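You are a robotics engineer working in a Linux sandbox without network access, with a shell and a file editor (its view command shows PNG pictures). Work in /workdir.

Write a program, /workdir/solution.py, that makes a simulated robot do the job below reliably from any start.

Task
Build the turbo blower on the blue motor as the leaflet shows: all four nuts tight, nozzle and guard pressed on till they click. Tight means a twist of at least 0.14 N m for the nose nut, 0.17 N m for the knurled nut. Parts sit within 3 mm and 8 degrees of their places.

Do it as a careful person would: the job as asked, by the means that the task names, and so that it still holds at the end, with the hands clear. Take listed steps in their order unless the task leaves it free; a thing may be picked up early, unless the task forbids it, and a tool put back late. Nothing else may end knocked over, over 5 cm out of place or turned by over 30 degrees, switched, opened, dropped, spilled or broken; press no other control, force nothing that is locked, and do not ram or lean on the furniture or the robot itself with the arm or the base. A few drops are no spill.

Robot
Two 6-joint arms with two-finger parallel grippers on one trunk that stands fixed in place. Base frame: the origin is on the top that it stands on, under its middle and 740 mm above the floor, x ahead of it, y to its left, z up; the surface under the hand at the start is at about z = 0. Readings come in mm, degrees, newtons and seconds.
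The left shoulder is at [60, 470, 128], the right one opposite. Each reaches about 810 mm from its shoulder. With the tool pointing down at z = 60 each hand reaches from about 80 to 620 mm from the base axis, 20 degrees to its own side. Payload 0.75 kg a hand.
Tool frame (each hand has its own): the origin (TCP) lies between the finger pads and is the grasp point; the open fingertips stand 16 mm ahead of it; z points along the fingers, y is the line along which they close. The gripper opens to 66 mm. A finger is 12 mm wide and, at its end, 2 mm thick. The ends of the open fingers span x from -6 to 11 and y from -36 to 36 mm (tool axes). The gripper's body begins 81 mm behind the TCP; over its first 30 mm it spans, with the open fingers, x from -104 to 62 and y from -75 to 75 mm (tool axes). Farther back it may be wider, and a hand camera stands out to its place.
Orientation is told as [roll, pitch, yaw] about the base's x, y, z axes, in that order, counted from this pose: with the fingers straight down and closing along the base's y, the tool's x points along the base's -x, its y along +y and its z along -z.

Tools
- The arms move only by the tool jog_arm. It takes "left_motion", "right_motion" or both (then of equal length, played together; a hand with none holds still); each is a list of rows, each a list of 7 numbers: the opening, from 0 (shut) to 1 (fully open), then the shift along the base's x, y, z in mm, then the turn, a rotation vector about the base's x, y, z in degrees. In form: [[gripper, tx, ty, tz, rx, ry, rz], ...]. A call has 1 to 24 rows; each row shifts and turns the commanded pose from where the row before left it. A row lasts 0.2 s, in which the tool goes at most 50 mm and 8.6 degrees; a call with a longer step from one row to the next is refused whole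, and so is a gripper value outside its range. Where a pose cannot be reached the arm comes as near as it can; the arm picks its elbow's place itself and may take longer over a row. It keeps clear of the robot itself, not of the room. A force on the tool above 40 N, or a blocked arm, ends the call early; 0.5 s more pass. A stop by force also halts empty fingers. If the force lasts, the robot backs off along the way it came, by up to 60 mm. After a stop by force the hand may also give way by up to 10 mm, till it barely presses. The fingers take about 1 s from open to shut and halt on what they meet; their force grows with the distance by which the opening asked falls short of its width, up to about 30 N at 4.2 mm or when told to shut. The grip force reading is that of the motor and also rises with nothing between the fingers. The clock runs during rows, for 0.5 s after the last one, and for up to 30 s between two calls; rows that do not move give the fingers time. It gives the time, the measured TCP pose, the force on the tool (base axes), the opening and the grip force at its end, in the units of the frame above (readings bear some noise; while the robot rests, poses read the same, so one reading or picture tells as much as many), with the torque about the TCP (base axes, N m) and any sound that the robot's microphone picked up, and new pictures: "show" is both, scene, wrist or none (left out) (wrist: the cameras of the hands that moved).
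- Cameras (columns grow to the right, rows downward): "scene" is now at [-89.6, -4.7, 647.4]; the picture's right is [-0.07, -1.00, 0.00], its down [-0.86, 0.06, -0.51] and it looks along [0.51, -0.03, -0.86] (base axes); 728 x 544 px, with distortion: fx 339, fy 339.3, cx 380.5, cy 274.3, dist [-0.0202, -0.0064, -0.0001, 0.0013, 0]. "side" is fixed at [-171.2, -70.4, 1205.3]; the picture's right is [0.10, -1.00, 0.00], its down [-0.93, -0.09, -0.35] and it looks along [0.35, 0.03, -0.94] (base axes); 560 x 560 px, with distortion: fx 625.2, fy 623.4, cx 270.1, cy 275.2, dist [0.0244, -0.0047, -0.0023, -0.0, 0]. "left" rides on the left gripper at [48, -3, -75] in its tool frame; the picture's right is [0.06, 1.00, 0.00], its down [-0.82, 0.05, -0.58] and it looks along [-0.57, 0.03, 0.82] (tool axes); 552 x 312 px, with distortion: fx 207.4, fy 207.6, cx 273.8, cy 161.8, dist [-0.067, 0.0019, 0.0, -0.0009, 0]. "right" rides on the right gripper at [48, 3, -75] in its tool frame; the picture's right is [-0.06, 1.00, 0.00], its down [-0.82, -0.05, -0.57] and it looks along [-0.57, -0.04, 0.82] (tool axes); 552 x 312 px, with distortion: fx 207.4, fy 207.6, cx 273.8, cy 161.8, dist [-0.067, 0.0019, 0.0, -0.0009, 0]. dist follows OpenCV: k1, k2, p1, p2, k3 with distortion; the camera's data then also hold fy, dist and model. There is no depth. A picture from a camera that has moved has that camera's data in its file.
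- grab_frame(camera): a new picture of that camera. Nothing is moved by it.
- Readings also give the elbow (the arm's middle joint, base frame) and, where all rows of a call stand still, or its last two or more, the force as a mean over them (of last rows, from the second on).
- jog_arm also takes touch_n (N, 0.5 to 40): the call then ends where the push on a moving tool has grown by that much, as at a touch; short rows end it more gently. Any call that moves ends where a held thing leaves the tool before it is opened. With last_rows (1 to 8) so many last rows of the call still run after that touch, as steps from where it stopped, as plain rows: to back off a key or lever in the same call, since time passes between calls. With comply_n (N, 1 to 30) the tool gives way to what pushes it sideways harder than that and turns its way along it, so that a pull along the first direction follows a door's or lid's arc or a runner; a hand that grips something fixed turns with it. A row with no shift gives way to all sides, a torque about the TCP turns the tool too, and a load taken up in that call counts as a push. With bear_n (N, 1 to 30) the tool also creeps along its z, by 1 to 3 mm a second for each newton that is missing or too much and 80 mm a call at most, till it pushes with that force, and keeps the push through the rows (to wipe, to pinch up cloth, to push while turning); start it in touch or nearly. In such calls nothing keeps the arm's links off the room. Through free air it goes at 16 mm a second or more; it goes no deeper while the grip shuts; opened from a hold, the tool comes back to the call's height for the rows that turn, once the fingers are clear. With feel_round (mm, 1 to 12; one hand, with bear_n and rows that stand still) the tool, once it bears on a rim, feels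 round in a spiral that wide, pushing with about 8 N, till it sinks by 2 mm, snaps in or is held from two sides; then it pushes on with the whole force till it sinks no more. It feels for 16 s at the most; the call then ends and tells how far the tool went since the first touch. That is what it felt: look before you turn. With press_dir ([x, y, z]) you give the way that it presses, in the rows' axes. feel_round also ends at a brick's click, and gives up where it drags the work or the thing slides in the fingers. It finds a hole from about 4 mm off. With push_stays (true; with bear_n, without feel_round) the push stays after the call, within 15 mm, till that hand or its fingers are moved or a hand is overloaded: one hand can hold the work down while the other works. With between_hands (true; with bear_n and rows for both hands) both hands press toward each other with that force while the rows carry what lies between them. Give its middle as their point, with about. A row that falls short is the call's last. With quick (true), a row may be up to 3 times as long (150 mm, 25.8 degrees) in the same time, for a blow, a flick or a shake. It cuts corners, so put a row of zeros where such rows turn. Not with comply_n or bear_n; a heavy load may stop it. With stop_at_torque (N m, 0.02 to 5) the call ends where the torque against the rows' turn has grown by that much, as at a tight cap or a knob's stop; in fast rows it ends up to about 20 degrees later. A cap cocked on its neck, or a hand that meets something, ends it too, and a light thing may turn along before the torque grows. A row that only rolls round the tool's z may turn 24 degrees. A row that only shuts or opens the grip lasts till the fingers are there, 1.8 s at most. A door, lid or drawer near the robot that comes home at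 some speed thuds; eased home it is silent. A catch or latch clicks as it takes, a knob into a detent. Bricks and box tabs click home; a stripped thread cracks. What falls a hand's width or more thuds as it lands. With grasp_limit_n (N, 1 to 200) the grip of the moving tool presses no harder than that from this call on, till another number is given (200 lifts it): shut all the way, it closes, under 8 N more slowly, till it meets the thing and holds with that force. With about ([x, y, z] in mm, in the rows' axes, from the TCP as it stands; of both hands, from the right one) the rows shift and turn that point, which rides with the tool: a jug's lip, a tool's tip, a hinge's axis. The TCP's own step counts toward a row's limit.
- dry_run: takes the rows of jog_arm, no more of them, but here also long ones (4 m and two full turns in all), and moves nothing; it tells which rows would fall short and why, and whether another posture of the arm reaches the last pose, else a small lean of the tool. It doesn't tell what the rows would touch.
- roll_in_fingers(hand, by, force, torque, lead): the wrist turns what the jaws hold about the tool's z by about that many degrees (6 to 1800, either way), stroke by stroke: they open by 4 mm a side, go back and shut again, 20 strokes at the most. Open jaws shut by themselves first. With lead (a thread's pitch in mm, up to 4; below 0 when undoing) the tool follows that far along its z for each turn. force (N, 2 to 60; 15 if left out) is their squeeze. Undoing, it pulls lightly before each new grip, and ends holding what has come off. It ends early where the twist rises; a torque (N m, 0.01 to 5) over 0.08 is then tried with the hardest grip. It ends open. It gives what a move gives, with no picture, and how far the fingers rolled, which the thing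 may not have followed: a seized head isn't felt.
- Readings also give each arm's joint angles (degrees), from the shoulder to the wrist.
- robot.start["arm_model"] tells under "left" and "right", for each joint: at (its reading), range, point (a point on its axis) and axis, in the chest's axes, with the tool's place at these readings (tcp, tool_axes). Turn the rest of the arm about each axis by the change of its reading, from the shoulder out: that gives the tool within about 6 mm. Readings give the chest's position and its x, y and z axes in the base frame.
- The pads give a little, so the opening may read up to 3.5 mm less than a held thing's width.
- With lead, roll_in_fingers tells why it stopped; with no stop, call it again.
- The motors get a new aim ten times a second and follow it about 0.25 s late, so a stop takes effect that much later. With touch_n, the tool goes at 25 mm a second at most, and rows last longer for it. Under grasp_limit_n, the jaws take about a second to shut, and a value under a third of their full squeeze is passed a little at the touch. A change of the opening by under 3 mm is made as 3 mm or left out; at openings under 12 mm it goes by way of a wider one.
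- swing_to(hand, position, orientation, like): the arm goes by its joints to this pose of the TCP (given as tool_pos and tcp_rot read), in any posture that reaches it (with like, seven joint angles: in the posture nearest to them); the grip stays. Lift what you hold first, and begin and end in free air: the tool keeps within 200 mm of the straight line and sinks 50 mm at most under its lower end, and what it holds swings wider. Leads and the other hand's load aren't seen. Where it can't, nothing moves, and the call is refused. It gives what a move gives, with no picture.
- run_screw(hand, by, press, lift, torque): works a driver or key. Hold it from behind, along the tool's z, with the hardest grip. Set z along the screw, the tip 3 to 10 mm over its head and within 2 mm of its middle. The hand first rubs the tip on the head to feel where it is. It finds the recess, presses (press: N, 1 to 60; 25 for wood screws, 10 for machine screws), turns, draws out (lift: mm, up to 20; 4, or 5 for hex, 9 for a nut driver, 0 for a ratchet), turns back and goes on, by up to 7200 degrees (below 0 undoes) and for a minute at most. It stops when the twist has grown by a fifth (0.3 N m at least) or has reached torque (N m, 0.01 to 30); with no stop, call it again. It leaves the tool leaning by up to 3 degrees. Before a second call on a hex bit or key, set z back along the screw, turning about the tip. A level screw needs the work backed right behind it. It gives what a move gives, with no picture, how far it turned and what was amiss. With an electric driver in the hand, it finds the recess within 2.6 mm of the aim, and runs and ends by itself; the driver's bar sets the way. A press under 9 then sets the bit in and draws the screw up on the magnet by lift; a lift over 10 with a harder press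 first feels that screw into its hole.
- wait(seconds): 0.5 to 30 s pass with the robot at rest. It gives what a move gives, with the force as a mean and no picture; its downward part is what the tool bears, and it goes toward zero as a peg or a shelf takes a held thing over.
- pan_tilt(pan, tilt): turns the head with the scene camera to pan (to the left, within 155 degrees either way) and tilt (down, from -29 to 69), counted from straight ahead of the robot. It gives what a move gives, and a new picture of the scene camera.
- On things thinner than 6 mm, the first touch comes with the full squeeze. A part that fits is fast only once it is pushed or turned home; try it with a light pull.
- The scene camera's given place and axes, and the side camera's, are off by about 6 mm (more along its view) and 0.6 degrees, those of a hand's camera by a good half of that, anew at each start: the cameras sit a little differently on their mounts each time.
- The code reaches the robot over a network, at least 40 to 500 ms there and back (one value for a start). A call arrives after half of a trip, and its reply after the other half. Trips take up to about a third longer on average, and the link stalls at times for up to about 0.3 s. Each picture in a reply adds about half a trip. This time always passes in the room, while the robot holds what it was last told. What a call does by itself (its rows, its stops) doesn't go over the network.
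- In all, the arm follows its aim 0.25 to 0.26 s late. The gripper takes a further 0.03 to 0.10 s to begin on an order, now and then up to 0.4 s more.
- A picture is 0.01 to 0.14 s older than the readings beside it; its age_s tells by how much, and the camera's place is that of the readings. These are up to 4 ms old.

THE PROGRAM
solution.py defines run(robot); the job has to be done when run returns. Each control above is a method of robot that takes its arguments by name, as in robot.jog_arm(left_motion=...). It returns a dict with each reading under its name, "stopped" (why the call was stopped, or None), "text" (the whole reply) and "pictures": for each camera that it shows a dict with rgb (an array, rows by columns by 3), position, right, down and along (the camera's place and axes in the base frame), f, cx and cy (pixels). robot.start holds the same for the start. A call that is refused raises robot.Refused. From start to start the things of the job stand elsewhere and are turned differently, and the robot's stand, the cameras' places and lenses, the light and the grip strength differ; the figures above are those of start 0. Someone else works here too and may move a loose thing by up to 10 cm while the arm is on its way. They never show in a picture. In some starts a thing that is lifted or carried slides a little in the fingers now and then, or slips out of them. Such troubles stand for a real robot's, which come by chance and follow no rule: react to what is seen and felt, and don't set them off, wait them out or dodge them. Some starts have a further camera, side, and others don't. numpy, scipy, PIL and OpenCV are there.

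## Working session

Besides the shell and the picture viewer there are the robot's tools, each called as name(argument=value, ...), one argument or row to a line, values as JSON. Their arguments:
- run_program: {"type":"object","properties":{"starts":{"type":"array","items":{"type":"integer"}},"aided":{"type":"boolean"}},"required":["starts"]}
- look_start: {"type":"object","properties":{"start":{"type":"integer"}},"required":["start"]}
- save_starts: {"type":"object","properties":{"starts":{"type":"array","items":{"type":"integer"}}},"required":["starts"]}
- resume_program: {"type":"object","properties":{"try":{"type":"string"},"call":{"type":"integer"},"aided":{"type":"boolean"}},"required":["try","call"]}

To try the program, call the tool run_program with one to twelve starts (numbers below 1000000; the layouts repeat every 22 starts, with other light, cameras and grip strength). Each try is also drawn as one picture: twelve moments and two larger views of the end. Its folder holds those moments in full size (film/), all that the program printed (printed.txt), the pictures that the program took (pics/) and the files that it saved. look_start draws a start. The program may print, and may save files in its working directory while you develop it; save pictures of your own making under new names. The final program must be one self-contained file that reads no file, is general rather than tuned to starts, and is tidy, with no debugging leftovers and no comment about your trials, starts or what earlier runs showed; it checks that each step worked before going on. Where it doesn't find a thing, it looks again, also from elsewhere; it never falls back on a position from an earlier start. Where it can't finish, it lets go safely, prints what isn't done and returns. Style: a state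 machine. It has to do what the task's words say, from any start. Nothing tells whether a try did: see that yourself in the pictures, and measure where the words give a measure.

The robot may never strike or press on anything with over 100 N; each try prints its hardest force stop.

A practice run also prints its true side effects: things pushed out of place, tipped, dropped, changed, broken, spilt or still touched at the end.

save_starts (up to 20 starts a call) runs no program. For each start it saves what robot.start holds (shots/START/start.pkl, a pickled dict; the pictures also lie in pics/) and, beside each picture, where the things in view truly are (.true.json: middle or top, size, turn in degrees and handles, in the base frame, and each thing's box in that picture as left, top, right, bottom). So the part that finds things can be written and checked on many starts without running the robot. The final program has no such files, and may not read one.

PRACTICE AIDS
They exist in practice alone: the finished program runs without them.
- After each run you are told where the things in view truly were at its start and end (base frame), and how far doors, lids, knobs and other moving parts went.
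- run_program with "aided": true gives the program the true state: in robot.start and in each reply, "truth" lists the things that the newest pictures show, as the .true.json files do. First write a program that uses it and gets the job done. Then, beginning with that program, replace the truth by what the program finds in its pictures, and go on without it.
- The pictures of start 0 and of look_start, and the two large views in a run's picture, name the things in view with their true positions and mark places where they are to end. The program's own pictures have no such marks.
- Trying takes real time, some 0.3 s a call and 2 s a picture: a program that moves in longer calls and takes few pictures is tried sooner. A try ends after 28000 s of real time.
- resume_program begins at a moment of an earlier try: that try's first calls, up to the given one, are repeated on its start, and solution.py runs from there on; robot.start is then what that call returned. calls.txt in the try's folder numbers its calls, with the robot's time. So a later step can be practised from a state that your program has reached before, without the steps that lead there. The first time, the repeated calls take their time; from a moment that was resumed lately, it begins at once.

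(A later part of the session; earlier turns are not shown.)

```bash
cd /workdir && cat src/d_parts.py src/e_arm.py
```

```text
# ---------------------------------------------------------------- the motor and its parts

PLATE_HEIGHT, PLATE_RADIUS, RECESS_RADIUS = 82.5, 92.8, 31.8
RECESS_FLOOR, SHAFT_TOP, STUD_TOP = -22.0, 72.5, 53.0  # heights over the plate
CASING_SEAT, LUG_TOP, INLET_TOP = 1.5, 38.0, 70.0
STUDS = [shift(*80 * spokes(angle)) for angle in (35, 140, -75)]
SLOTS = [pose(rz(13 + i * 360 / 7)) @ pose(rz(60), (52, 0, 0)) for i in range(7)]
SLOT_EDGES = Edges.join([outline_edges(wedge(15.3, 1.85, 4.9, 3, 12), DARK).moved(slot) for slot in SLOTS])
PLATE = Drawing(Edges.join([SLOT_EDGES, Edges.circle(PLATE_RADIUS, 0, GREY, 4), Edges.circle(RECESS_RADIUS, 0, ANY, 3)]))

UPRIGHT, LYING, FLIPPED = np.eye(3), ry(90), ry(180)


def drum(radius, bottom, top, top_radius=None):
    ring = spokes(np.linspace(0, 360, 12 if radius < 15 else 24, endpoint=False))
    return np.concatenate([radius * ring + bottom * UP, (top_radius or radius) * ring + top * UP])


def block(x, y, z):
    return np.array([(a, b, c) for a in x for b in y for c in z], float)


class Kind:
    """A sort of part, with its origin in the middle of its underside.
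    hulls: convex pieces of it; the fingers close on the first, where it is `width` wide, at the height `tips`.
    rests: the ways it can lie on the bench. Either end of a reversible part may be its top."""

    def __init__(self, name, paint, shape, hulls, width, tips, rests=(UPRIGHT,), reversible=False, round_=True):
        self.name, self.paint, self.shape, self.hulls = name, paint, shape, hulls
        self.width, self.tips, self.rests, self.reversible, self.round = width, tips, rests, reversible, round_
        self.points = np.concatenate(hulls)
        self.height, self.radius = self.points[:, 2].max(), norm(self.points[:, :2]).max()
        self.middle = 0.5 * self.height * UP

    def resting(self, rotation, x=0.0, y=0.0):
        """The pose in which it lies on the bench, so turned, with its middle over x, y."""
        middle = rotation @ self.middle
        return pose(rotation, (x - middle[0], y - middle[1], -(self.points @ rotation[2]).min()))


def tube(radius, bore, height, cue, bottom=0.0):
    return Turned([(bore, bottom), (radius, bottom), (radius, height), (bore, height)],
                  [(radius, height, ANY), (radius, bottom, cue), (bore, height, DARK), (bore, bottom, DARK)], [(1, cue)])


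def casing_shape():
    body = Turned([(24.6, 21), (69.9, 0), (69.9, 20.6), (58, 42), (28, 42), (28, INLET_TOP), (24.6, INLET_TOP)],
                  [(28, INLET_TOP, ANY), (24.6, INLET_TOP, DARK), (69.9, 20.6, GREY, True)], step=2.5)
    lug = Turned([(4.5, 0), (10, 0), (10, LUG_TOP), (4.5, LUG_TOP)], [(10, LUG_TOP, ANY), (4.5, LUG_TOP, DARK)])
    return Group([(body, np.eye(4))] + [(lug, stud) for stud in STUDS])


def nose_shape():
    dome = [(9.7 * np.cos(a), 11.5 + 14.9 * np.sin(a)) for a in np.radians([25, 50, 70, 90])]
    return Turned([(3.5, 0), (9.95, 0), (9.95, 12.5)] + dome + [(0, 12), (3.5, 12)], [(9.95, 0, ORANGE, True), (3.5, 0, DARK)],
                  [(i, ORANGE) for i in range(1, 6)], 1.2)


VANE_SHAPE = Prism(wedge(15, 1.3, 4.4, 3, 12.5), 0, 23.6, ORANGE)

BEARING = Kind("foil bearing", Paint.BRASS, tube(13, 6.4, 22, BRASS), [drum(13, 0, 22)], 26, 14,
               (UPRIGHT, LYING), reversible=True)
COLLAR = Kind("thrust collar", Paint.BLACK,
              Turned([(6.4, 0), (18, 0), (18, 5.2), (10.9, 5.2), (10.9, 15.6), (6.4, 15.6)],
                     [(18, 0, DARK), (18, 5.2, ANY), (10.9, 15.6, ANY), (10.9, 5.2, ANY), (6.4, 15.6, DARK)], [(1, DARK)]),
              [drum(11, 5, 15.6), drum(18, 0, 5.2)], 22, 8.5)
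VANE = Kind("diffuser vane", Paint.ORANGE, VANE_SHAPE, [np.concatenate([VANE_SHAPE.low, VANE_SHAPE.high])], 6, 14,
            (UPRIGHT, ry(-6) @ rx(90)), reversible=True, round_=False)
IMPELLER = Kind("impeller", Paint.SILVER,
                Turned([(3.7, 0), (36.2, 0), (36.2, 4.4), (7, 20), (7, 44.6), (3.7, 44.6)],
                       [(36.2, 4.4, GREY), (3.7, 44.6, DARK), (7, 44.6, ANY)]),
                [drum(7, 30, 44.6), drum(36.2, 0, 5), drum(36, 5, 32, 22)], 14, 36.5)
SLEEVE = Kind("spacer sleeve", Paint.SILVER, tube(8, 3.65, 14.6, ANY), [drum(8, 0, 14.6)], 16, 6.5,
              (UPRIGHT, LYING), reversible=True)
NOSE_NUT = Kind("nose nut", Paint.RED, nose_shape(), [np.concatenate([drum(10, 0, 15), drum(7.5, 21, 26.3, 2)])], 20, 6.5,
                (UPRIGHT, LYING))
CASING = Kind("scroll casing", Paint.SILVER, casing_shape(),
              [drum(28, 42, INLET_TOP), drum(70, 0, 21), drum(66, 21, 44, 54), block((-88, 5), (-66, -41), (22, 48))]
              + [carry(stud, drum(10, 0, LUG_TOP)) for stud in STUDS], 56, 49, round_=False)
KNURLED_NUT = Kind("knurled nut", Paint.BRASS, tube(11.75, 4.05, 17.7, BRASS, 4.8), [drum(11.8, 4.8, 17.7), drum(8, 0, 4.8)],
                   23.5, 9.5, (UPRIGHT, LYING))
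NOZZLE = Kind("nozzle", Paint.BLACK,
              Turned([(21.6, 0), (24, 0), (24, 9.5), (28.1, 9.5), (29.7, 35), (26.7, 35)],
                     [(29.7, 35, DARK, True), (26.7, 35, DARK), (28.1, 9.5, DARK, True), (21.6, 0.3, ANY)]),
              [drum(28, 9, 35, 29.7), drum(24, 0, 9)], 58, 22)
GUARD = Kind("guard", Paint.YELLOW,
             Turned([(0, 0), (33, 0), (33, 9), (7.5, 9), (7.5, 23.6), (0, 23.6)],
                    [(33, 0, BRASS), (33, 9, BRASS, True), (7.5, 23.6, ANY)], [(1, BRASS)]),
             [drum(7.5, 9, 23.6), drum(33, 0, 9)], 15, 13)
KINDS = [BEARING, COLLAR, VANE, IMPELLER, SLEEVE, NOSE_NUT, CASING, KNURLED_NUT, NOZZLE, GUARD]


class Thing:
    """A part somewhere in the base frame, resting on a level. clarity: how well it was seen, in pixels a millimetre."""

    def __init__(self, kind, frame, level=0.0):
        self.kind, self.pose, self.level = kind, frame, level
        self.clarity, self.moves, self.failed_grips = 0.0, 0, []

    @property
    def middle(self):
        return carry(self.pose, self.kind.middle)

    @property
    def hulls(self):
        return [carry(self.pose, hull) for hull in self.kind.hulls]

    @property
    def upright(self):
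        return self.pose[2, 2] > 0.9


# ---------------------------------------------------------------- an arm

SHOULDERS = {"left": np.array([60.0, 470.0, 128.0]), "right": np.array([60.0, -470.0, 128.0])}
MIRROR = {"left": np.array([-1, 1, 1, -1, 1, -1]), "right": np.ones(6)}
UPPER_ARM, FOREARM, HAND = np.array([60.0, 0.0, 300.0]), 300.0, 199.7
JOINT_LOW, JOINT_HIGH = np.array([-120, -85, 25, -120, 15, -166]), np.array([120, 66, 166, 120, 117, 166])
FRICTION = np.array([0.15, 1.12, 0.35, 0.12, 0.2, 0.18])  # degrees by which each joint trails its aim
TURNAROUND = np.array([0.05, 0.1, 0.15, 0.1, 0.1, 0.1])  # travel over which that allowance changes sides
SAG = np.array([0, 2.45, 0.9, 0, 0, 0])  # degrees for each metre of lever
FULL_OPENING = 66.0
FINGER_LINES = np.array([(8.51, 0.11, 16), (-1.64, -0.08, 16), (-18.31, 4.56, -30), (13.21, 13.67, -10.32)])


def about(axis, angles):
    return Rotation.from_rotvec(np.multiply.outer(angles, np.eye(3)[axis]), degrees=True).as_matrix()


def chain(side, joints):
    """The elbow, the wrist and the tool's pose at these joint angles (one set or many)."""
    q = np.moveaxis(joints * MIRROR[side], -1, 0)
    upper = about(2, q[0]) @ about(1, q[1])
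    fore = upper @ about(1, q[2])
    tool = np.zeros((*fore.shape[:-2], 4, 4))
    tool[..., :3, :3] = fore @ about(2, q[3]) @ about(1, q[4]) @ about(2, q[5])
    elbow = SHOULDERS[side] + upper @ UPPER_ARM
    wrist = elbow + FOREARM * fore[..., 2]
    tool[..., :3, 3], tool[..., 3, 3] = wrist + HAND * tool[..., :3, 2], 1
    return elbow, wrist, tool


def forward(side, joints):
    return chain(side, joints)[2]


def inverse(side, tool):
    """Joint angles with the elbow up; for a pose that is too far, those of the stretched arm."""
    wrist = tool[..., :3, 3] - HAND * tool[..., :3, 2] - SHOULDERS[side]
    upper, crank = norm(UPPER_ARM), np.arctan2(UPPER_ARM[0], UPPER_ARM[2])
    bend = np.arccos(np.clip((norm(wrist) ** 2 - upper ** 2 - FOREARM ** 2) / (2 * upper * FOREARM), -1, 1))
    waist = np.degrees(np.arctan2(wrist[..., 1], wrist[..., 0]))
    shoulder = np.degrees(np.arctan2(norm(wrist[..., :2]), wrist[..., 2]) - crank
                          - np.arctan2(FOREARM * np.sin(bend), upper + FOREARM * np.cos(bend)))
    elbow = np.degrees(bend + crank)
    m = np.swapaxes(about(2, waist) @ about(1, shoulder + elbow), -1, -2) @ tool[..., :3, :3]
    hand = np.degrees([np.arctan2(m[..., 1, 2], m[..., 0, 2]), np.arccos(np.clip(m[..., 2, 2], -1, 1)),
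                       np.arctan2(m[..., 2, 1], -m[..., 2, 0])])
    return np.stack([waist, shoulder, elbow, *hand], -1) * MIRROR[side]


def finger_edges(width):
    """The outline of both fingers as the hand's camera sees it, in the tool's frame."""
    parts = []
    for flip in (np.array([1, 1, 1]), np.array([1, -1, 1])):
        near, far, far_root, near_root = (FINGER_LINES + (0, width / 2, 0)) * flip
        parts += [Edges.line(far, far + 0.75 * (far_root - far), (-1, -1, 0) * flip, DARK, 1.5),
                  Edges.line(near, near_root, flip, DARK, 1.8), Edges.line(near, far, (0, -1, 1) * flip, DARK, 2.0)]
    return Edges.join(parts)


def finger_hulls(width):
    near, far, far_root, near_root = FINGER_LINES + (0, width / 2, 0)
    corners = np.array([near, far, far + 1.9 * (far_root - far), near + 2.4 * (near_root - near),
                        (30, width / 2 + 28, -50), (-30, width / 2 + 28, -70)])
    return [corners, corners * (1, -1, 1)]


class Halted(Exception):
    """A move ended early."""


class Arm:
    """One arm. Poses are true ones: the readings, corrected by the joints' zero errors once those are known."""

    def __init__(self, robot, side):
        self.robot, self.side = robot, side
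        self.offsets = np.zeros(6)
        self.lean, self.trim = np.zeros(6), np.zeros(6)
        self.snapped = False
        self.read(robot.start)
        self.nominal_mount = inv(self.reading) @ View(robot.start["pictures"][side]).pose
        self.mount = self.nominal_mount
        self.opening = FULL_OPENING
        self.squeeze = None
        self.aim, self.goal, self.aim_known = self.reading, self.joints, False
        self.first_view = self.view(robot.start)

    def read(self, reply):
        roll, pitch, yaw = reply[self.side + "_tcp_rot"]
        self.reading = pose(rz(yaw) @ ry(pitch) @ rx(roll) @ DOWN, reply[self.side + "_tool_pos"])
        self.joints = inverse(self.side, self.reading)
        self.width = reply[self.side + "_gripper_width"]
        self.reply = reply
        self.snapped |= "snap" in str(reply.get("heard")) or "click" in str(reply.get("heard"))

    @property
    def tool(self):
        return self.tool_at(self.joints)

    @property
    def aimed(self):
        """The pose that the arm was last sent to."""
        return self.tool_at(self.goal - self.trim)

    @property
    def hulls(self):
        elbow, wrist, tool = chain(self.side, self.joints + self.offsets)
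        cube = block(*[(-42, 42)] * 3)
        hand = carry(tool, np.concatenate([block((-20, 20), (-50, 50), (20,)), block((-115, 65), (-82, 82), (-70, -135))]))
        return [np.concatenate(ends) for ends in ((cube + SHOULDERS[self.side], cube + elbow), (cube + elbow, cube + wrist),
                                                  (cube + wrist, hand))]

    def tool_at(self, joints):
        return forward(self.side, joints + self.offsets)

    def solve(self, tools):
        return inverse(self.side, tools) - self.offsets

    def strain(self, tools):
        """How awkward each pose is for the arm: 0 for an easy one, infinite for one that it cannot take."""
        joints = self.solve(tools)
        room = np.minimum(joints - JOINT_LOW, JOINT_HIGH - joints)
        room[..., 2] = np.minimum(room[..., 2], joints[..., 2] + self.offsets[2] - JOINT_LOW[2])
        near_limit = np.clip(1 - room / (10, 8, 22, 40, 12, 16), 0, 1)
        return np.where((room > 0).all(-1), near_limit ** 2 @ (1, 1, 2, 1, 1, 1), np.inf)

    def aim_for(self, joints):
        """The pose to command so that the soft joints come to rest at these angles, coming from the last goal."""
        self.lean = np.clip(self.lean + (joints - self.goal) / TURNAROUND, -1, 1)
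        self.goal = joints
        elbow, _, tool = chain(self.side, joints)
        reach = [norm((point - SHOULDERS[self.side])[:2]) for point in (tool[:3, 3], elbow)]
        levers = np.array([0, reach[0], reach[0] - np.sign(joints[1] + 11.3) * reach[1], 0, 0, 0]) / 1000
        return forward(self.side, joints + FRICTION * self.lean - SAG * levers)

    def row(self, step=np.zeros(6)):
        return [float(np.clip((self.opening + 0.8) / 67.3, 0, 1)) if 0 < self.opening < 65 else float(self.opening > 0),
                *map(float, step)]

    def send(self, rows, look=False, **options):
        """Play rows; if they end early or the robot moves the aim itself, start afresh from the measured pose."""
        if self.squeeze:
            options["grasp_limit_n"], self.squeeze = self.squeeze, None
        while rows:
            now, rows = rows[:24], rows[24:]
            self.read(self.robot.jog_arm(**{self.side + "_motion": now}, **options,
                                         show="wrist" if look and not rows else "none"))
            reason = self.reply["stopped"] or ("out of reach" if "out of reach" in self.reply["text"] else None)
            if reason or "bear_n" in options:
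                self.forget_aim()
            if reason and "feel_round" not in options:
                raise Halted(reason)
        return self.view(self.reply) if look else None

    def forget_aim(self):
        self.aim, self.goal, self.aim_known = self.reading, self.joints, False
        self.lean, self.trim = np.zeros(6), np.zeros(6)

    def fix_aim(self):
        """In free air, give the arm an absolute aim, so that it is known again."""
        self.aim = self.aim_for(self.joints)
        yaw, pitch, roll = Rotation.from_matrix(self.aim[:3, :3] @ DOWN).as_euler("ZYX", degrees=True)
        self.read(self.robot.swing_to(hand=self.side, position=self.aim[:3, 3].tolist(),
                                      orientation=[float(roll), float(pitch), float(yaw)],
                                      like=list(self.reply[self.side + "_joint angles"])))
        self.aim_known = True

    def follow(self, path, rest=1, **options):
        """Go through these joint angles, one to a row."""
        rows = []
        for joints in path:
            aim = self.aim_for(joints)
            step = np.r_[aim[:3, 3] - self.aim[:3, 3], turn_vector(aim[:3, :3] @ self.aim[:3, :3].T)]
            count = int(max(norm(step[:3]) / 49, norm(step[3:]) / 8.5)) + 1
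            rows += [self.row(step / count)] * count
            self.aim = aim
        return self.send(rows + [self.row()] * rest, **options)

    def slide(self, tool, pace=12.0, **options):
        """Go straight to a pose nearby, by pace mm a row, keeping the trim that settle has found."""
        start = self.aimed
        step = untwist(inv(start) @ tool)
        count = int(max(norm(step[:3]) / pace, norm(step[3:]) / 5)) + 1
        tools = np.array([start @ twist(step * (i + 1) / count) for i in range(count)])
        return self.follow(self.solve(tools) + self.trim, **options)

    def settle(self, tool, point, across, along=1.0, tries=6):
        """Nudge the arm till a point of the tool's frame is where that pose puts it, across and along the vertical."""
        for attempt in range(tries + 1):
            miss = carry(tool, point) - carry(self.tool, point)
            askew = norm(turn_vector(inv(self.tool) @ tool)) > 0.9
            if (norm(miss[:2]) < across and abs(miss[2]) < along and not askew) or attempt == tries:
                return miss
            if attempt and norm(miss) > 9:
                raise Halted("the %s arm does not come to its aim" % self.side)
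            miss[2] *= abs(miss[2]) > 0.7 * along
            change = self.solve(tool if askew else shift(*miss) @ self.tool) - self.joints
            self.trim = self.trim + change
            self.follow([self.goal + change])

    def relax(self):
        """Aim at the place where the arm is, so that it does not creep on."""
        if self.lean[:5].any() or self.trim.any():
            self.goal, self.lean, self.trim = self.joints, np.zeros(6), np.zeros(6)
            self.follow([self.joints], rest=0)

    def roll(self, angle, pace=23.0, **options):
        """Turn the last joint alone, about the tool's z."""
        count = int(abs(angle) / pace) + 1
        rows = [self.row(np.r_[0, 0, 0, self.aim[:3, 2] * angle / count])] * count
        self.aim = self.aim @ pose(rz(angle))
        self.goal = self.goal + np.eye(6)[5] * angle * MIRROR[self.side]
        return self.send(rows + [self.row()], **options)

    @property
    def rolled(self):
        return self.goal[5] * MIRROR[self.side][5]

    @property
    def twist(self):
        """The torque that works against a roll about the tool's z."""
        return float(-self.reading[:3, 2] @ self.reply[self.side + "_torque"])

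    def grip(self, opening, squeeze=None, **options):
        if not self.aim_known:
            self.fix_aim()
        self.opening, self.squeeze = opening, squeeze
        return self.send([self.row()] * 3, **options)

    def view(self, reply):
        view = View(reply["pictures"][self.side])
        view.joints = inverse(self.side, view.pose @ inv(self.nominal_mount))
        view.tool = self.tool_at(view.joints)
        view.pose = view.tool @ self.mount
        view.covered = view.cover([carry(view.tool, hull) for hull in finger_hulls(self.width)], 3)
        return view

    def look(self):
        return self.send([self.row()], look=True)
```

```bash
cd /workdir && cat src/f_room.py src/h_plan.py
```

```text
# ---------------------------------------------------------------- the room and the ways through it

def solid(points):
    """The upright cylinder or box round these points: x, y, the way of a side, half sides, radius, bottom, top."""
    flat = points[:, :2].astype(np.float32)
    middle, sides, angle = cv2.minAreaRect(flat)
    centre, radius = cv2.minEnclosingCircle(flat)
    heights = points[:, 2].min(), points[:, 2].max()
    if np.pi * radius ** 2 < sides[0] * sides[1]:
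        return [*centre, 1, 0, 0, 0, radius, *heights]
    return [*middle, *spokes(angle)[:2], sides[0] / 2, sides[1] / 2, 0, *heights]


def distances(solids, points):
    """From each point to each solid; negative inside."""
    x, y, cos, sin, half_x, half_y, radius, bottom, top = solids.T.astype(np.float32)
    points = points.astype(np.float32)[..., None]
    dx, dy = points[..., 0, :] - x, points[..., 1, :] - y
    a, b = np.abs(dx * cos + dy * sin) - half_x, np.abs(dy * cos - dx * sin) - half_y
    flat = np.hypot(np.maximum(a, 0), np.maximum(b, 0)) + np.minimum(np.maximum(a, b), 0) - radius
    rise = np.maximum(bottom - points[..., 2, :], points[..., 2, :] - top)
    return np.hypot(np.maximum(flat, 0), np.maximum(rise, 0)) + np.minimum(np.maximum(flat, rise), 0)


def hand_balls(opening):
    """Balls (x, y, z, radius) that fill the hand, in the tool's frame."""
    finger = [((0, 3.5, 7), 1.2, 14.5, 1.6), ((-2, 3, 8), 3.3, 8, 2.7), ((-3.5, 7), 5.8, 0, 4.4), ((-6, 7), 8.5, -10, 6.3),
              ((-11, 7), 12, -22, 8.5), ((-16, 9), 15.5, -36, 10), ((-19, 0, 17), 17, -50, 11.5), ((-12, 8), 17, -64, 12)]
    balls = [(x, side * (opening / 2 + y), z, radius) for xs, y, z, radius in finger for x in xs for side in (-1, 1)]
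    balls += [(x, y, -87, 17) for x in (-13, 13) for y in (-62, -41, -20, 0, 20, 41, 62)]
    balls += [(48, 0, -79, 12), (33, 0, -82, 6), (-88, -10, -110, 25), (-88, 10, -110, 25), (-50, 0, -118, 14),
              (0, 0, -120, 35), (0, 0, -160, 38), (0, 0, -200, 38)]
    return np.array(balls, float)


def load_balls(kind, hold):
    """Points all over a held part, as balls without a radius."""
    points = np.concatenate([np.concatenate([hull, hull[::2] - (hull[::2] - hull.mean(0)) * (0.55, 0.55, 0)])
                             for hull in kind.hulls])
    return np.c_[carry(hold, points), np.zeros(len(points))]


def placed(frames, balls):
    return np.einsum("...ij,nj->...ni", frames[..., :3, :3], balls[:, :3]) + frames[..., None, :3, 3]


def gaps(solids, frames, balls):
    """For each pose of these balls, the least room that they have; the fingers' ends may come close to the bench."""
    centres = placed(frames, balls)
    gap = (centres[..., 2] - balls[:, 3] + 7 * (balls[:, 3] < 5)).min(-1)
    if centres.size and len(solids):
        low, high = centres.reshape(-1, 3).min(0), centres.reshape(-1, 3).max(0)
        near = solids[distances(solids, (low + high) / 2) < norm(high - low) / 2 + 50]
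        if len(near):
            gap = np.minimum(gap, (distances(near, centres).min(-1) - balls[:, 3]).min(-1))
    return gap


TRUNK_HULLS = [drum(34, z, z + 100) - (0.2 * z + 10, 0, 0) for z in range(0, 700, 100)]
ROBOT_HULLS = [drum(56, 0, 30), *TRUNK_HULLS[:2]] + [
    hull + (*shoulder[:2], 0) for shoulder in SHOULDERS.values()
    for hull in (drum(110, 0, 22), drum(68, 0, 170), block((-200, 0), (-62, 62), (0, 80)))]
MOTOR_HULLS = [drum(PLATE_RADIUS + 0.5, -13, 0), drum(64, -PLATE_HEIGHT, -13),
               block((-86, 86), (-86, 86), (-PLATE_HEIGHT, 12 - PLATE_HEIGHT))]
SPIKE_HULLS = [drum(4, 0, SHAFT_TOP)] + [carry(stud, drum(4.5, 0, STUD_TOP)) for stud in STUDS]


RACK_HULL = block((-23, 23), (-126, 126), (0, 10))
LEAFLET_HULL = np.concatenate([block((x,), (-214, 214), (z,)) for x, z in ((0, 0), (134, 270), (196, 0))])
LEAFLET_STAIRS = [block((134 * low / 270, 196), (-214, 214), (0, low + 30)) for low in range(0, 270, 30)]


class Room:
    """What is known to stand on the bench."""

    def __init__(self):
        self.motor = self.rack = self.leaflet = None
        self.loose, self.built = [], []

    def screens(self):
        """What hides the bench and has no loose part in front of it."""
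        return ([carry(self.motor, MOTOR_HULLS[0]), carry(self.leaflet, LEAFLET_HULL)]
                + [hull for thing in self.built for hull in thing.hulls])

    def fixtures(self):
        return ROBOT_HULLS + [carry(self.motor, hull) for hull in MOTOR_HULLS + SPIKE_HULLS] + [carry(self.rack, RACK_HULL)]

    def solids(self, without=None):
        hulls = self.fixtures() + TRUNK_HULLS[2:] + [carry(self.leaflet, hull) for hull in LEAFLET_STAIRS]
        hulls += self.all_hulls(without)
        if without and without.level:
            hulls[len(ROBOT_HULLS)] -= 7 * UP  # the fingers' ends may come close to the plate for a part that lies on it
        return np.array([solid(hull) for hull in hulls])

    def all_hulls(self, without=None):
        return [hull for thing in self.loose + self.built if thing is not without for hull in thing.hulls]


def sight_gaps(solids, points, eyes):
    """How widely the lines of sight from points to eyes pass the solids."""
    ways = eyes - points
    lengths = np.minimum(np.array([12, 26, 42, 60, 80, 105, 135]), norm(ways)[..., None])
    return distances(solids, points[..., None, :] + unit(ways)[..., None, :] * lengths[..., None]).min((-1, -2))


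class Blocked(Exception):
    """There is no way to do what was planned."""


def raised(arm, joints, level):
    """The same posture with the tool at this level or above, drawn in if the arm would be stretched."""
    tool = arm.tool_at(joints)
    if tool[2, 3] >= level:
        return joints
    tool = shift(z=level - tool[2, 3]) @ tool
    wrist = tool[:3, 3] - HAND * tool[:3, 2] - SHOULDERS[arm.side]
    excess = norm(wrist[:2]) - np.sqrt(max(595 ** 2 - wrist[2] ** 2, 1))
    return np.clip(arm.solve(shift(*-max(excess, 0) * unit(wrist[:2])) @ tool), JOINT_LOW, JOINT_HIGH)


def spaced(arm, corners, pace):
    """Joint angles along straight lines through the corners, one set to a row, starting and ending gently."""
    fine = np.concatenate([np.linspace(a, b, 24) for a, b in zip(corners, corners[1:])])
    tools = arm.tool_at(fine)
    turns = np.degrees(Rotation.from_matrix(tools[1:, :3, :3] @ np.swapaxes(tools[:-1, :3, :3], 1, 2)).magnitude())
    steps = np.maximum(norm(np.diff(tools[:, :3, 3], axis=0)), np.maximum(5.4 * turns, 4 * np.abs(np.diff(fine, axis=0)).max(1)))
    way = np.r_[0, np.cumsum(steps + 1e-6)]
    marks = [0.0]
    while marks[-1] < way[-1]:
        marks.append(marks[-1] + min(pace, 14 + 0.8 * marks[-1], 8 + 0.4 * (way[-1] - marks[-1])))
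    return np.stack([np.interp(np.array(marks) * way[-1] / marks[-1], way, angles) for angles in fine.T], 1)


def route(arm, solids, goal, balls, margin, pace):
    """The lowest way to these joint angles that keeps the margin, or near its ends as much of it as there is."""
    start = arm.goal - arm.trim
    best, most = None, -np.inf
    for level in (0, 70, 110, 150, 190, 230, 270, 320):
        corners = [start, raised(arm, start, level), raised(arm, goal, level), goal]
        path = spaced(arm, corners, 12)
        elbow, wrist, tools = chain(arm.side, path + arm.offsets)
        forearm = elbow + (wrist - elbow) * np.linspace(0.1, 0.9, 5)[:, None, None]
        gap = np.minimum(gaps(solids, tools, balls), distances(solids, forearm).min((0, 2)) - 36)
        from_ends = [norm(tools[:, :3, 3] - tools[end, :3, 3]) for end in (0, -1)]
        needed = np.minimum(margin, np.minimum(gap[0] + 0.1 * from_ends[0], gap[-1] + 0.1 * from_ends[1]) - 3)
        spare = (gap - needed).min()
        if spare > most and (spare >= 0 or gap.min() > min(gap[0], gap[-1], 6) - 2):
            best, most = corners, spare
        if spare >= 0:
            break
    if best is None:
        raise Blocked("no clear way for the %s arm" % arm.side)
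    return spaced(arm, best, pace)[1:]
# ---------------------------------------------------------------- the leaflet's steps, and how to hold each part

def tipped(back, tilt, height):
    """A vane's pose in its slot's frame, its thin end drawn back from the slot's, tipped down and at this height."""
    return shift(back - 15, 0, height) @ pose(ry(-tilt)) @ shift(15)


class Step:
    """One part to fit. seats: its poses on the motor, of which any free one will do. It first meets the motor
    `entry` mm above its seat, and the fingers can bring it down to `lowest` mm above it."""

    def __init__(self, kind, seats, entry, lowest=0.0, twist_needed=0.0, clicks=False):
        self.kind, self.seats, self.entry, self.lowest = kind, seats, entry, lowest
        self.twist_needed, self.clicks = twist_needed, clicks
        self.lead_in = tipped(8, 7, entry + 5) if kind is VANE else shift(z=entry + 5)


def on_shaft(kind, height, **options):
    return Step(kind, [shift(z=height)], SHAFT_TOP - height, **options)


NUT_SEAT, NOZZLE_SEAT, GUARD_SEAT = CASING_SEAT + np.array([LUG_TOP, INLET_TOP - 9, INLET_TOP + 19])
STEPS = ([on_shaft(BEARING, -34.5, lowest=6), on_shaft(COLLAR, -12.5)]
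         + [Step(VANE, [slot @ shift(z=-6.5) for slot in SLOTS], 6.5)] * 7
         + [on_shaft(IMPELLER, 3.2), on_shaft(SLEEVE, 48), on_shaft(NOSE_NUT, 62.8, twist_needed=0.14),
            on_shaft(CASING, CASING_SEAT)]
         + [Step(KNURLED_NUT, [stud @ shift(z=NUT_SEAT) for stud in STUDS], STUD_TOP - NUT_SEAT, twist_needed=0.17)] * 3
         + [Step(NOZZLE, [shift(z=NOZZLE_SEAT)], 9, clicks=True), Step(GUARD, [shift(z=GUARD_SEAT)], 7, clicks=True)])
BACK_OFF = 55.0
TURNS = np.array([pose(rz(angle)) for angle in range(0, 360, 15)])


class Grips:
    """The ways to hold a kind of part, as the tool's poses in its frame. The tool comes from one of its sides,
    slanting about the line along which the fingers close, and in a tight place also rolled."""

    def __init__(self, kind):
        nut = kind in (NOSE_NUT, KNURLED_NUT)
        sides = [a + b for a in range(0, 360, 90) for b in (-20, 0, 20)] if kind is VANE else range(0, 360, 15)
        steepest = 140 if len(kind.rests) > 1 else 50
        slants = sorted([*range(-steepest, steepest + 1, 10), -5, 5])
        rolls = (-24, -12, 0, 12, 24) if kind.width < 40 else (0,)
        self.side, self.slant, self.roll = np.reshape(np.meshgrid(sides, slants, rolls), (3, -1))
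        askew = np.abs(wrap(4 * self.side) / 4) * (kind is VANE)
        self.lengthwise = (kind is VANE) & (np.abs(np.sin(np.radians(self.side))) > 0.7)
        self.widths = np.where(self.lengthwise, 30, kind.width + askew / 4)
        self.plain = (self.roll == 0) & (askew == 0)
        self.fitting = self.plain & ~self.lengthwise & (np.abs(self.slant) <= (10 if nut or kind in (NOZZLE, GUARD) else 40))
        self.risk = (self.roll / 12) ** 2 + askew / 10 * (1 + 3 * self.lengthwise) + self.lengthwise
        wide = kind.points[norm(kind.points[:, :2]) > self.widths.max() / 2 + 3]
        shelf = wide[:, 2].max() + 3.5 if len(wide) else -9
        dip = 5 * np.abs(np.sin(np.radians(self.slant))) + kind.width / 2 * np.abs(np.sin(np.radians(self.roll)))
        self.tools = np.tile(np.eye(4), (len(self.side), 1, 1))
        self.tools[:, :3, :3] = about(2, self.side) @ about(1, self.slant) @ about(0, self.roll) @ DOWN
        self.tools[:, 2, 3] = np.maximum(kind.tips + 2, shelf + dip)
        self.risk[self.tools[:, 2, 3] > kind.height - 2] = np.inf
        self.tools = self.tools @ shift(0 if nut else -3, 0, -14)


GRIPS = {kind: Grips(kind) for kind in KINDS}


def opening_for(width):
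    return min(width + 12, FULL_OPENING)


def tilt_of(tools):
    return np.degrees(np.arccos(np.clip(-tools[..., 2, 2], -1, 1)))


def remoteness(tools, other):
    """How far poses are from another, a degree counting as a millimetre."""
    cosine = ((tools[..., :3, :3] * other[:3, :3]).sum((-1, -2)) - 1) / 2
    return norm(tools[..., :3, 3] - other[:3, 3]) + np.degrees(np.arccos(np.clip(cosine, -1, 1)))


def tightness(gap):
    return np.where(gap > 0.8, 4 * np.clip(1 - gap / 9, 0, 1) ** 2, np.inf)


def kept_above(tools, width, level):
    """The same poses, raised as far as needed to keep the fingertips' corners just over a level."""
    corners = block((-1.6, 8.5), (-width / 2 - 1, width / 2 + 1), (16,))
    tools = tools.copy()
    tools[..., 2, 3] += np.maximum(level + 0.2 - placed(tools, corners)[..., 2].min(-1), 0)
    return tools


def reach_costs(arm, solids, tools, opening, outside=None):
    """How awkward it is to work in each of these poses and to come straight from a pose outside; infinite if impossible."""
    outside = tools @ shift(z=-BACK_OFF) if outside is None else outside
    costs = np.where(tilt_of(tools) < 62, (tilt_of(tools) / 35) ** 2, np.inf)
    away = lambda share: (tools + share * (outside - tools))[np.isfinite(costs)]
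    for share, weight in ((0, 1), (1, 0.5)):
        if np.isfinite(costs).any():
            costs[np.isfinite(costs)] += weight * arm.strain(away(share))
    gap = np.min([gaps(solids, away(share), hand_balls(opening)) for share in (0, 0.15, 0.35, 0.6, 1)], 0)
    costs[np.isfinite(costs)] += tightness(gap)
    return costs


def stances(kind, frame):
    """The poses that describe a part as it lies: a reversible one may count either end as its top."""
    other = frame @ pose(rx(180), kind.height * UP)
    return [stance for stance in (frame, other)[:1 + kind.reversible] if stance[2, 2] > -0.7]


class Choice:
    """An arm, its tool's pose and the part's pose that goes with it."""

    def __init__(self, cost=np.inf, arm=None, tool=None, part=None, width=0.0, seat=None):
        self.cost, self.arm, self.tool, self.part, self.width, self.seat = cost, arm, tool, part, width, seat

    def __lt__(self, other):
        return self.cost < other.cost


class Planner:
    """Chooses how to take a loose part, and where to put it: into a seat, or onto the bench to be taken anew."""

    def __init__(self, arms, room, step, seats, thing):
        self.arms, self.step, self.kind, self.thing = arms, step, step.kind, thing
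        self.solids = room.solids(without=thing)
        self.seats = [(seat, room.motor @ seat) for seat in seats]
        self.grips = grips = GRIPS[self.kind]
        self.fitting = {arm: np.full(len(grips.tools), np.inf) for arm in arms}
        for arm, fitting in self.fitting.items():
            fitting[grips.fitting] = np.min([self.seat_costs(arm, frame, grips.tools[grips.fitting])
                                             for _, frame in self.seats], 0)
            for slant in set(grips.slant) if self.kind.round else ():
                fitting[grips.fitting & (grips.slant == slant)] = fitting[grips.slant == slant].min()
        self.detour = min(fitting.min() for fitting in self.fitting.values()) + 2 + 2 * thing.moves

    def seat_costs(self, arm, parts, tools):
        """parts: poses of the seated part; tools: poses of the tool in the part's frame."""
        lift = max(self.step.lowest, 9 - self.kind.tips - self.step.seats[0][2, 3])
        return 2 * reach_costs(arm, self.solids, shift(z=lift) @ parts @ tools, self.kind.width + 3,
                               shift(z=7) @ parts @ self.step.lead_in @ tools)

    def grip(self, frame, level, plain):
        grips, choices = self.grips, [Choice()]
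        standing = (tilt_of(grips.tools) / 35) ** 2 + tightness(gaps([], grips.tools, hand_balls(30)))
        standing = np.where(tilt_of(grips.tools) < 62, standing, 9).clip(0, 9)
        for arm, stance, width in itertools.product(self.arms, stances(self.kind, frame), set(grips.widths)):
            tools = stance @ grips.tools
            even = np.abs(tools[:, 2, 1]) < np.sin(np.radians(np.abs(grips.roll) + 9))
            these = np.flatnonzero((grips.widths == width) & even & (grips.plain if plain else ~grips.plain))
            tools = kept_above(tools[these], width, level)
            costs = (reach_costs(arm, self.solids, tools, opening_for(width))
                     + (grips.risk + np.minimum(self.fitting[arm], self.detour + standing))[these])
            tools, costs = tools[np.isfinite(costs)], costs[np.isfinite(costs)]
            if len(costs):
                costs += self.drawbacks(arm, tools, carry(stance, self.kind.middle))
                choices.append(Choice(costs.min(), arm, tools[costs.argmin()], stance, width))
        return min(choices)

    def drawbacks(self, arm, tools, middle):
        """For each grip: that the part is out of sight on the way in, that the hand is elsewhere, that it has failed."""
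        outside = tools @ shift(z=-BACK_OFF)
        unseen = sight_gaps(self.solids, middle, (outside @ arm.mount)[:, :3, 3]) < min(self.kind.radius / 2, 6)
        elsewhere = np.minimum(remoteness(outside, arm.aimed) / 60, 0.7)
        failed = sum(remoteness(tools, tool) < 25 for tool in self.thing.failed_grips)
        return 2.5 * unseen + elsewhere + 1.5 * failed

    def take(self):
        choice = self.grip(self.thing.pose, self.thing.level, True)
        return choice if choice.cost < self.detour + 1 else min(choice, self.grip(self.thing.pose, self.thing.level, False))

    def into_seat(self, arm, hold):
        choices = [Choice()]
        slant = tilt_of(inv(hold))
        lengthwise = self.kind is VANE and abs(hold[1, 0]) > 0.5
        if slant < (14 if self.step.twist_needed or self.step.clicks else 46) and not lengthwise:
            for seat, frame in self.seats:
                parts = frame @ (TURNS if self.kind.round else TURNS[:1])
                costs = self.seat_costs(arm, parts, inv(hold))
                choices.append(Choice(costs.min(), arm, parts[costs.argmin()] @ inv(hold), parts[costs.argmin()], seat=seat))
        return min(choices)

    def free_spots(self, arm):
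        """Places on the bench with room for the part and the fingers, well apart, the most handy first."""
        spots = grid_of(450, 15) + (300, 0, 0)
        spots = spots[(spots[:, 0] > 60) & (spots[:, 0] < 460)]
        room = distances(self.solids, spots[:, None] + np.outer((5, 40, 75), UP)).min((1, 2)) - self.kind.radius
        spots, room = spots[room > 12], room[room > 12]
        far = {other: norm(spots[:, :2] - SHOULDERS[other.side][:2]) for other in self.arms}
        stretch = {other: np.clip((d - 430) / 110, 0, None) ** 2 + np.clip((280 - d) / 60, 0, None) ** 2
                   for other, d in far.items()}
        worry = (stretch[arm] + np.min([stretch[other] + min(self.fitting[other].min(), 20) for other in self.arms], 0)
                 + 4 * np.clip(1 - room / 80, 0, 1) ** 2 + norm(spots - arm.tool[:3, 3]) / 600)
        chosen = []
        for spot in spots[np.argsort(worry)]:
            if all(norm(spot - other) > 45 for other in chosen):
                chosen.append(spot)
                yield spot

    def onto_bench(self, arm, hold, width):
        choices = [Choice()]
        for number, spot in enumerate(self.free_spots(arm)):
            for rest in self.kind.rests:
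                parts = shift(*spot) @ TURNS @ self.kind.resting(rest)
                if self.kind.round and rest is not UPRIGHT:
                    parts = parts @ pose(rz(bearing_of(-hold[1, :2]) + 90))
                    parts = np.concatenate([parts, parts @ pose(rz(180))])
                tools = parts @ inv(hold)
                costs = reach_costs(arm, self.solids, tools, opening_for(width))
                for i in np.argsort(costs)[:1 if self.kind.round and rest is UPRIGHT else 6]:
                    if np.isfinite(costs[i]):
                        choices.append(Choice(costs[i] + self.grip(parts[i], 0, True).cost, arm, tools[i], parts[i]))
                if np.isfinite(min(choices).cost):
                    break
            if number >= (2 if np.isfinite(min(choices).cost) else 12):
                break
        return min(choices)

    def put(self, arm, hold, width):
        choice = self.into_seat(arm, hold)
        if choice.cost > self.detour + 0.5:
            aside = self.onto_bench(arm, hold, width)
            aside.cost += 2 + 2 * self.thing.moves
            choice = min(choice, aside)
        return choice
```

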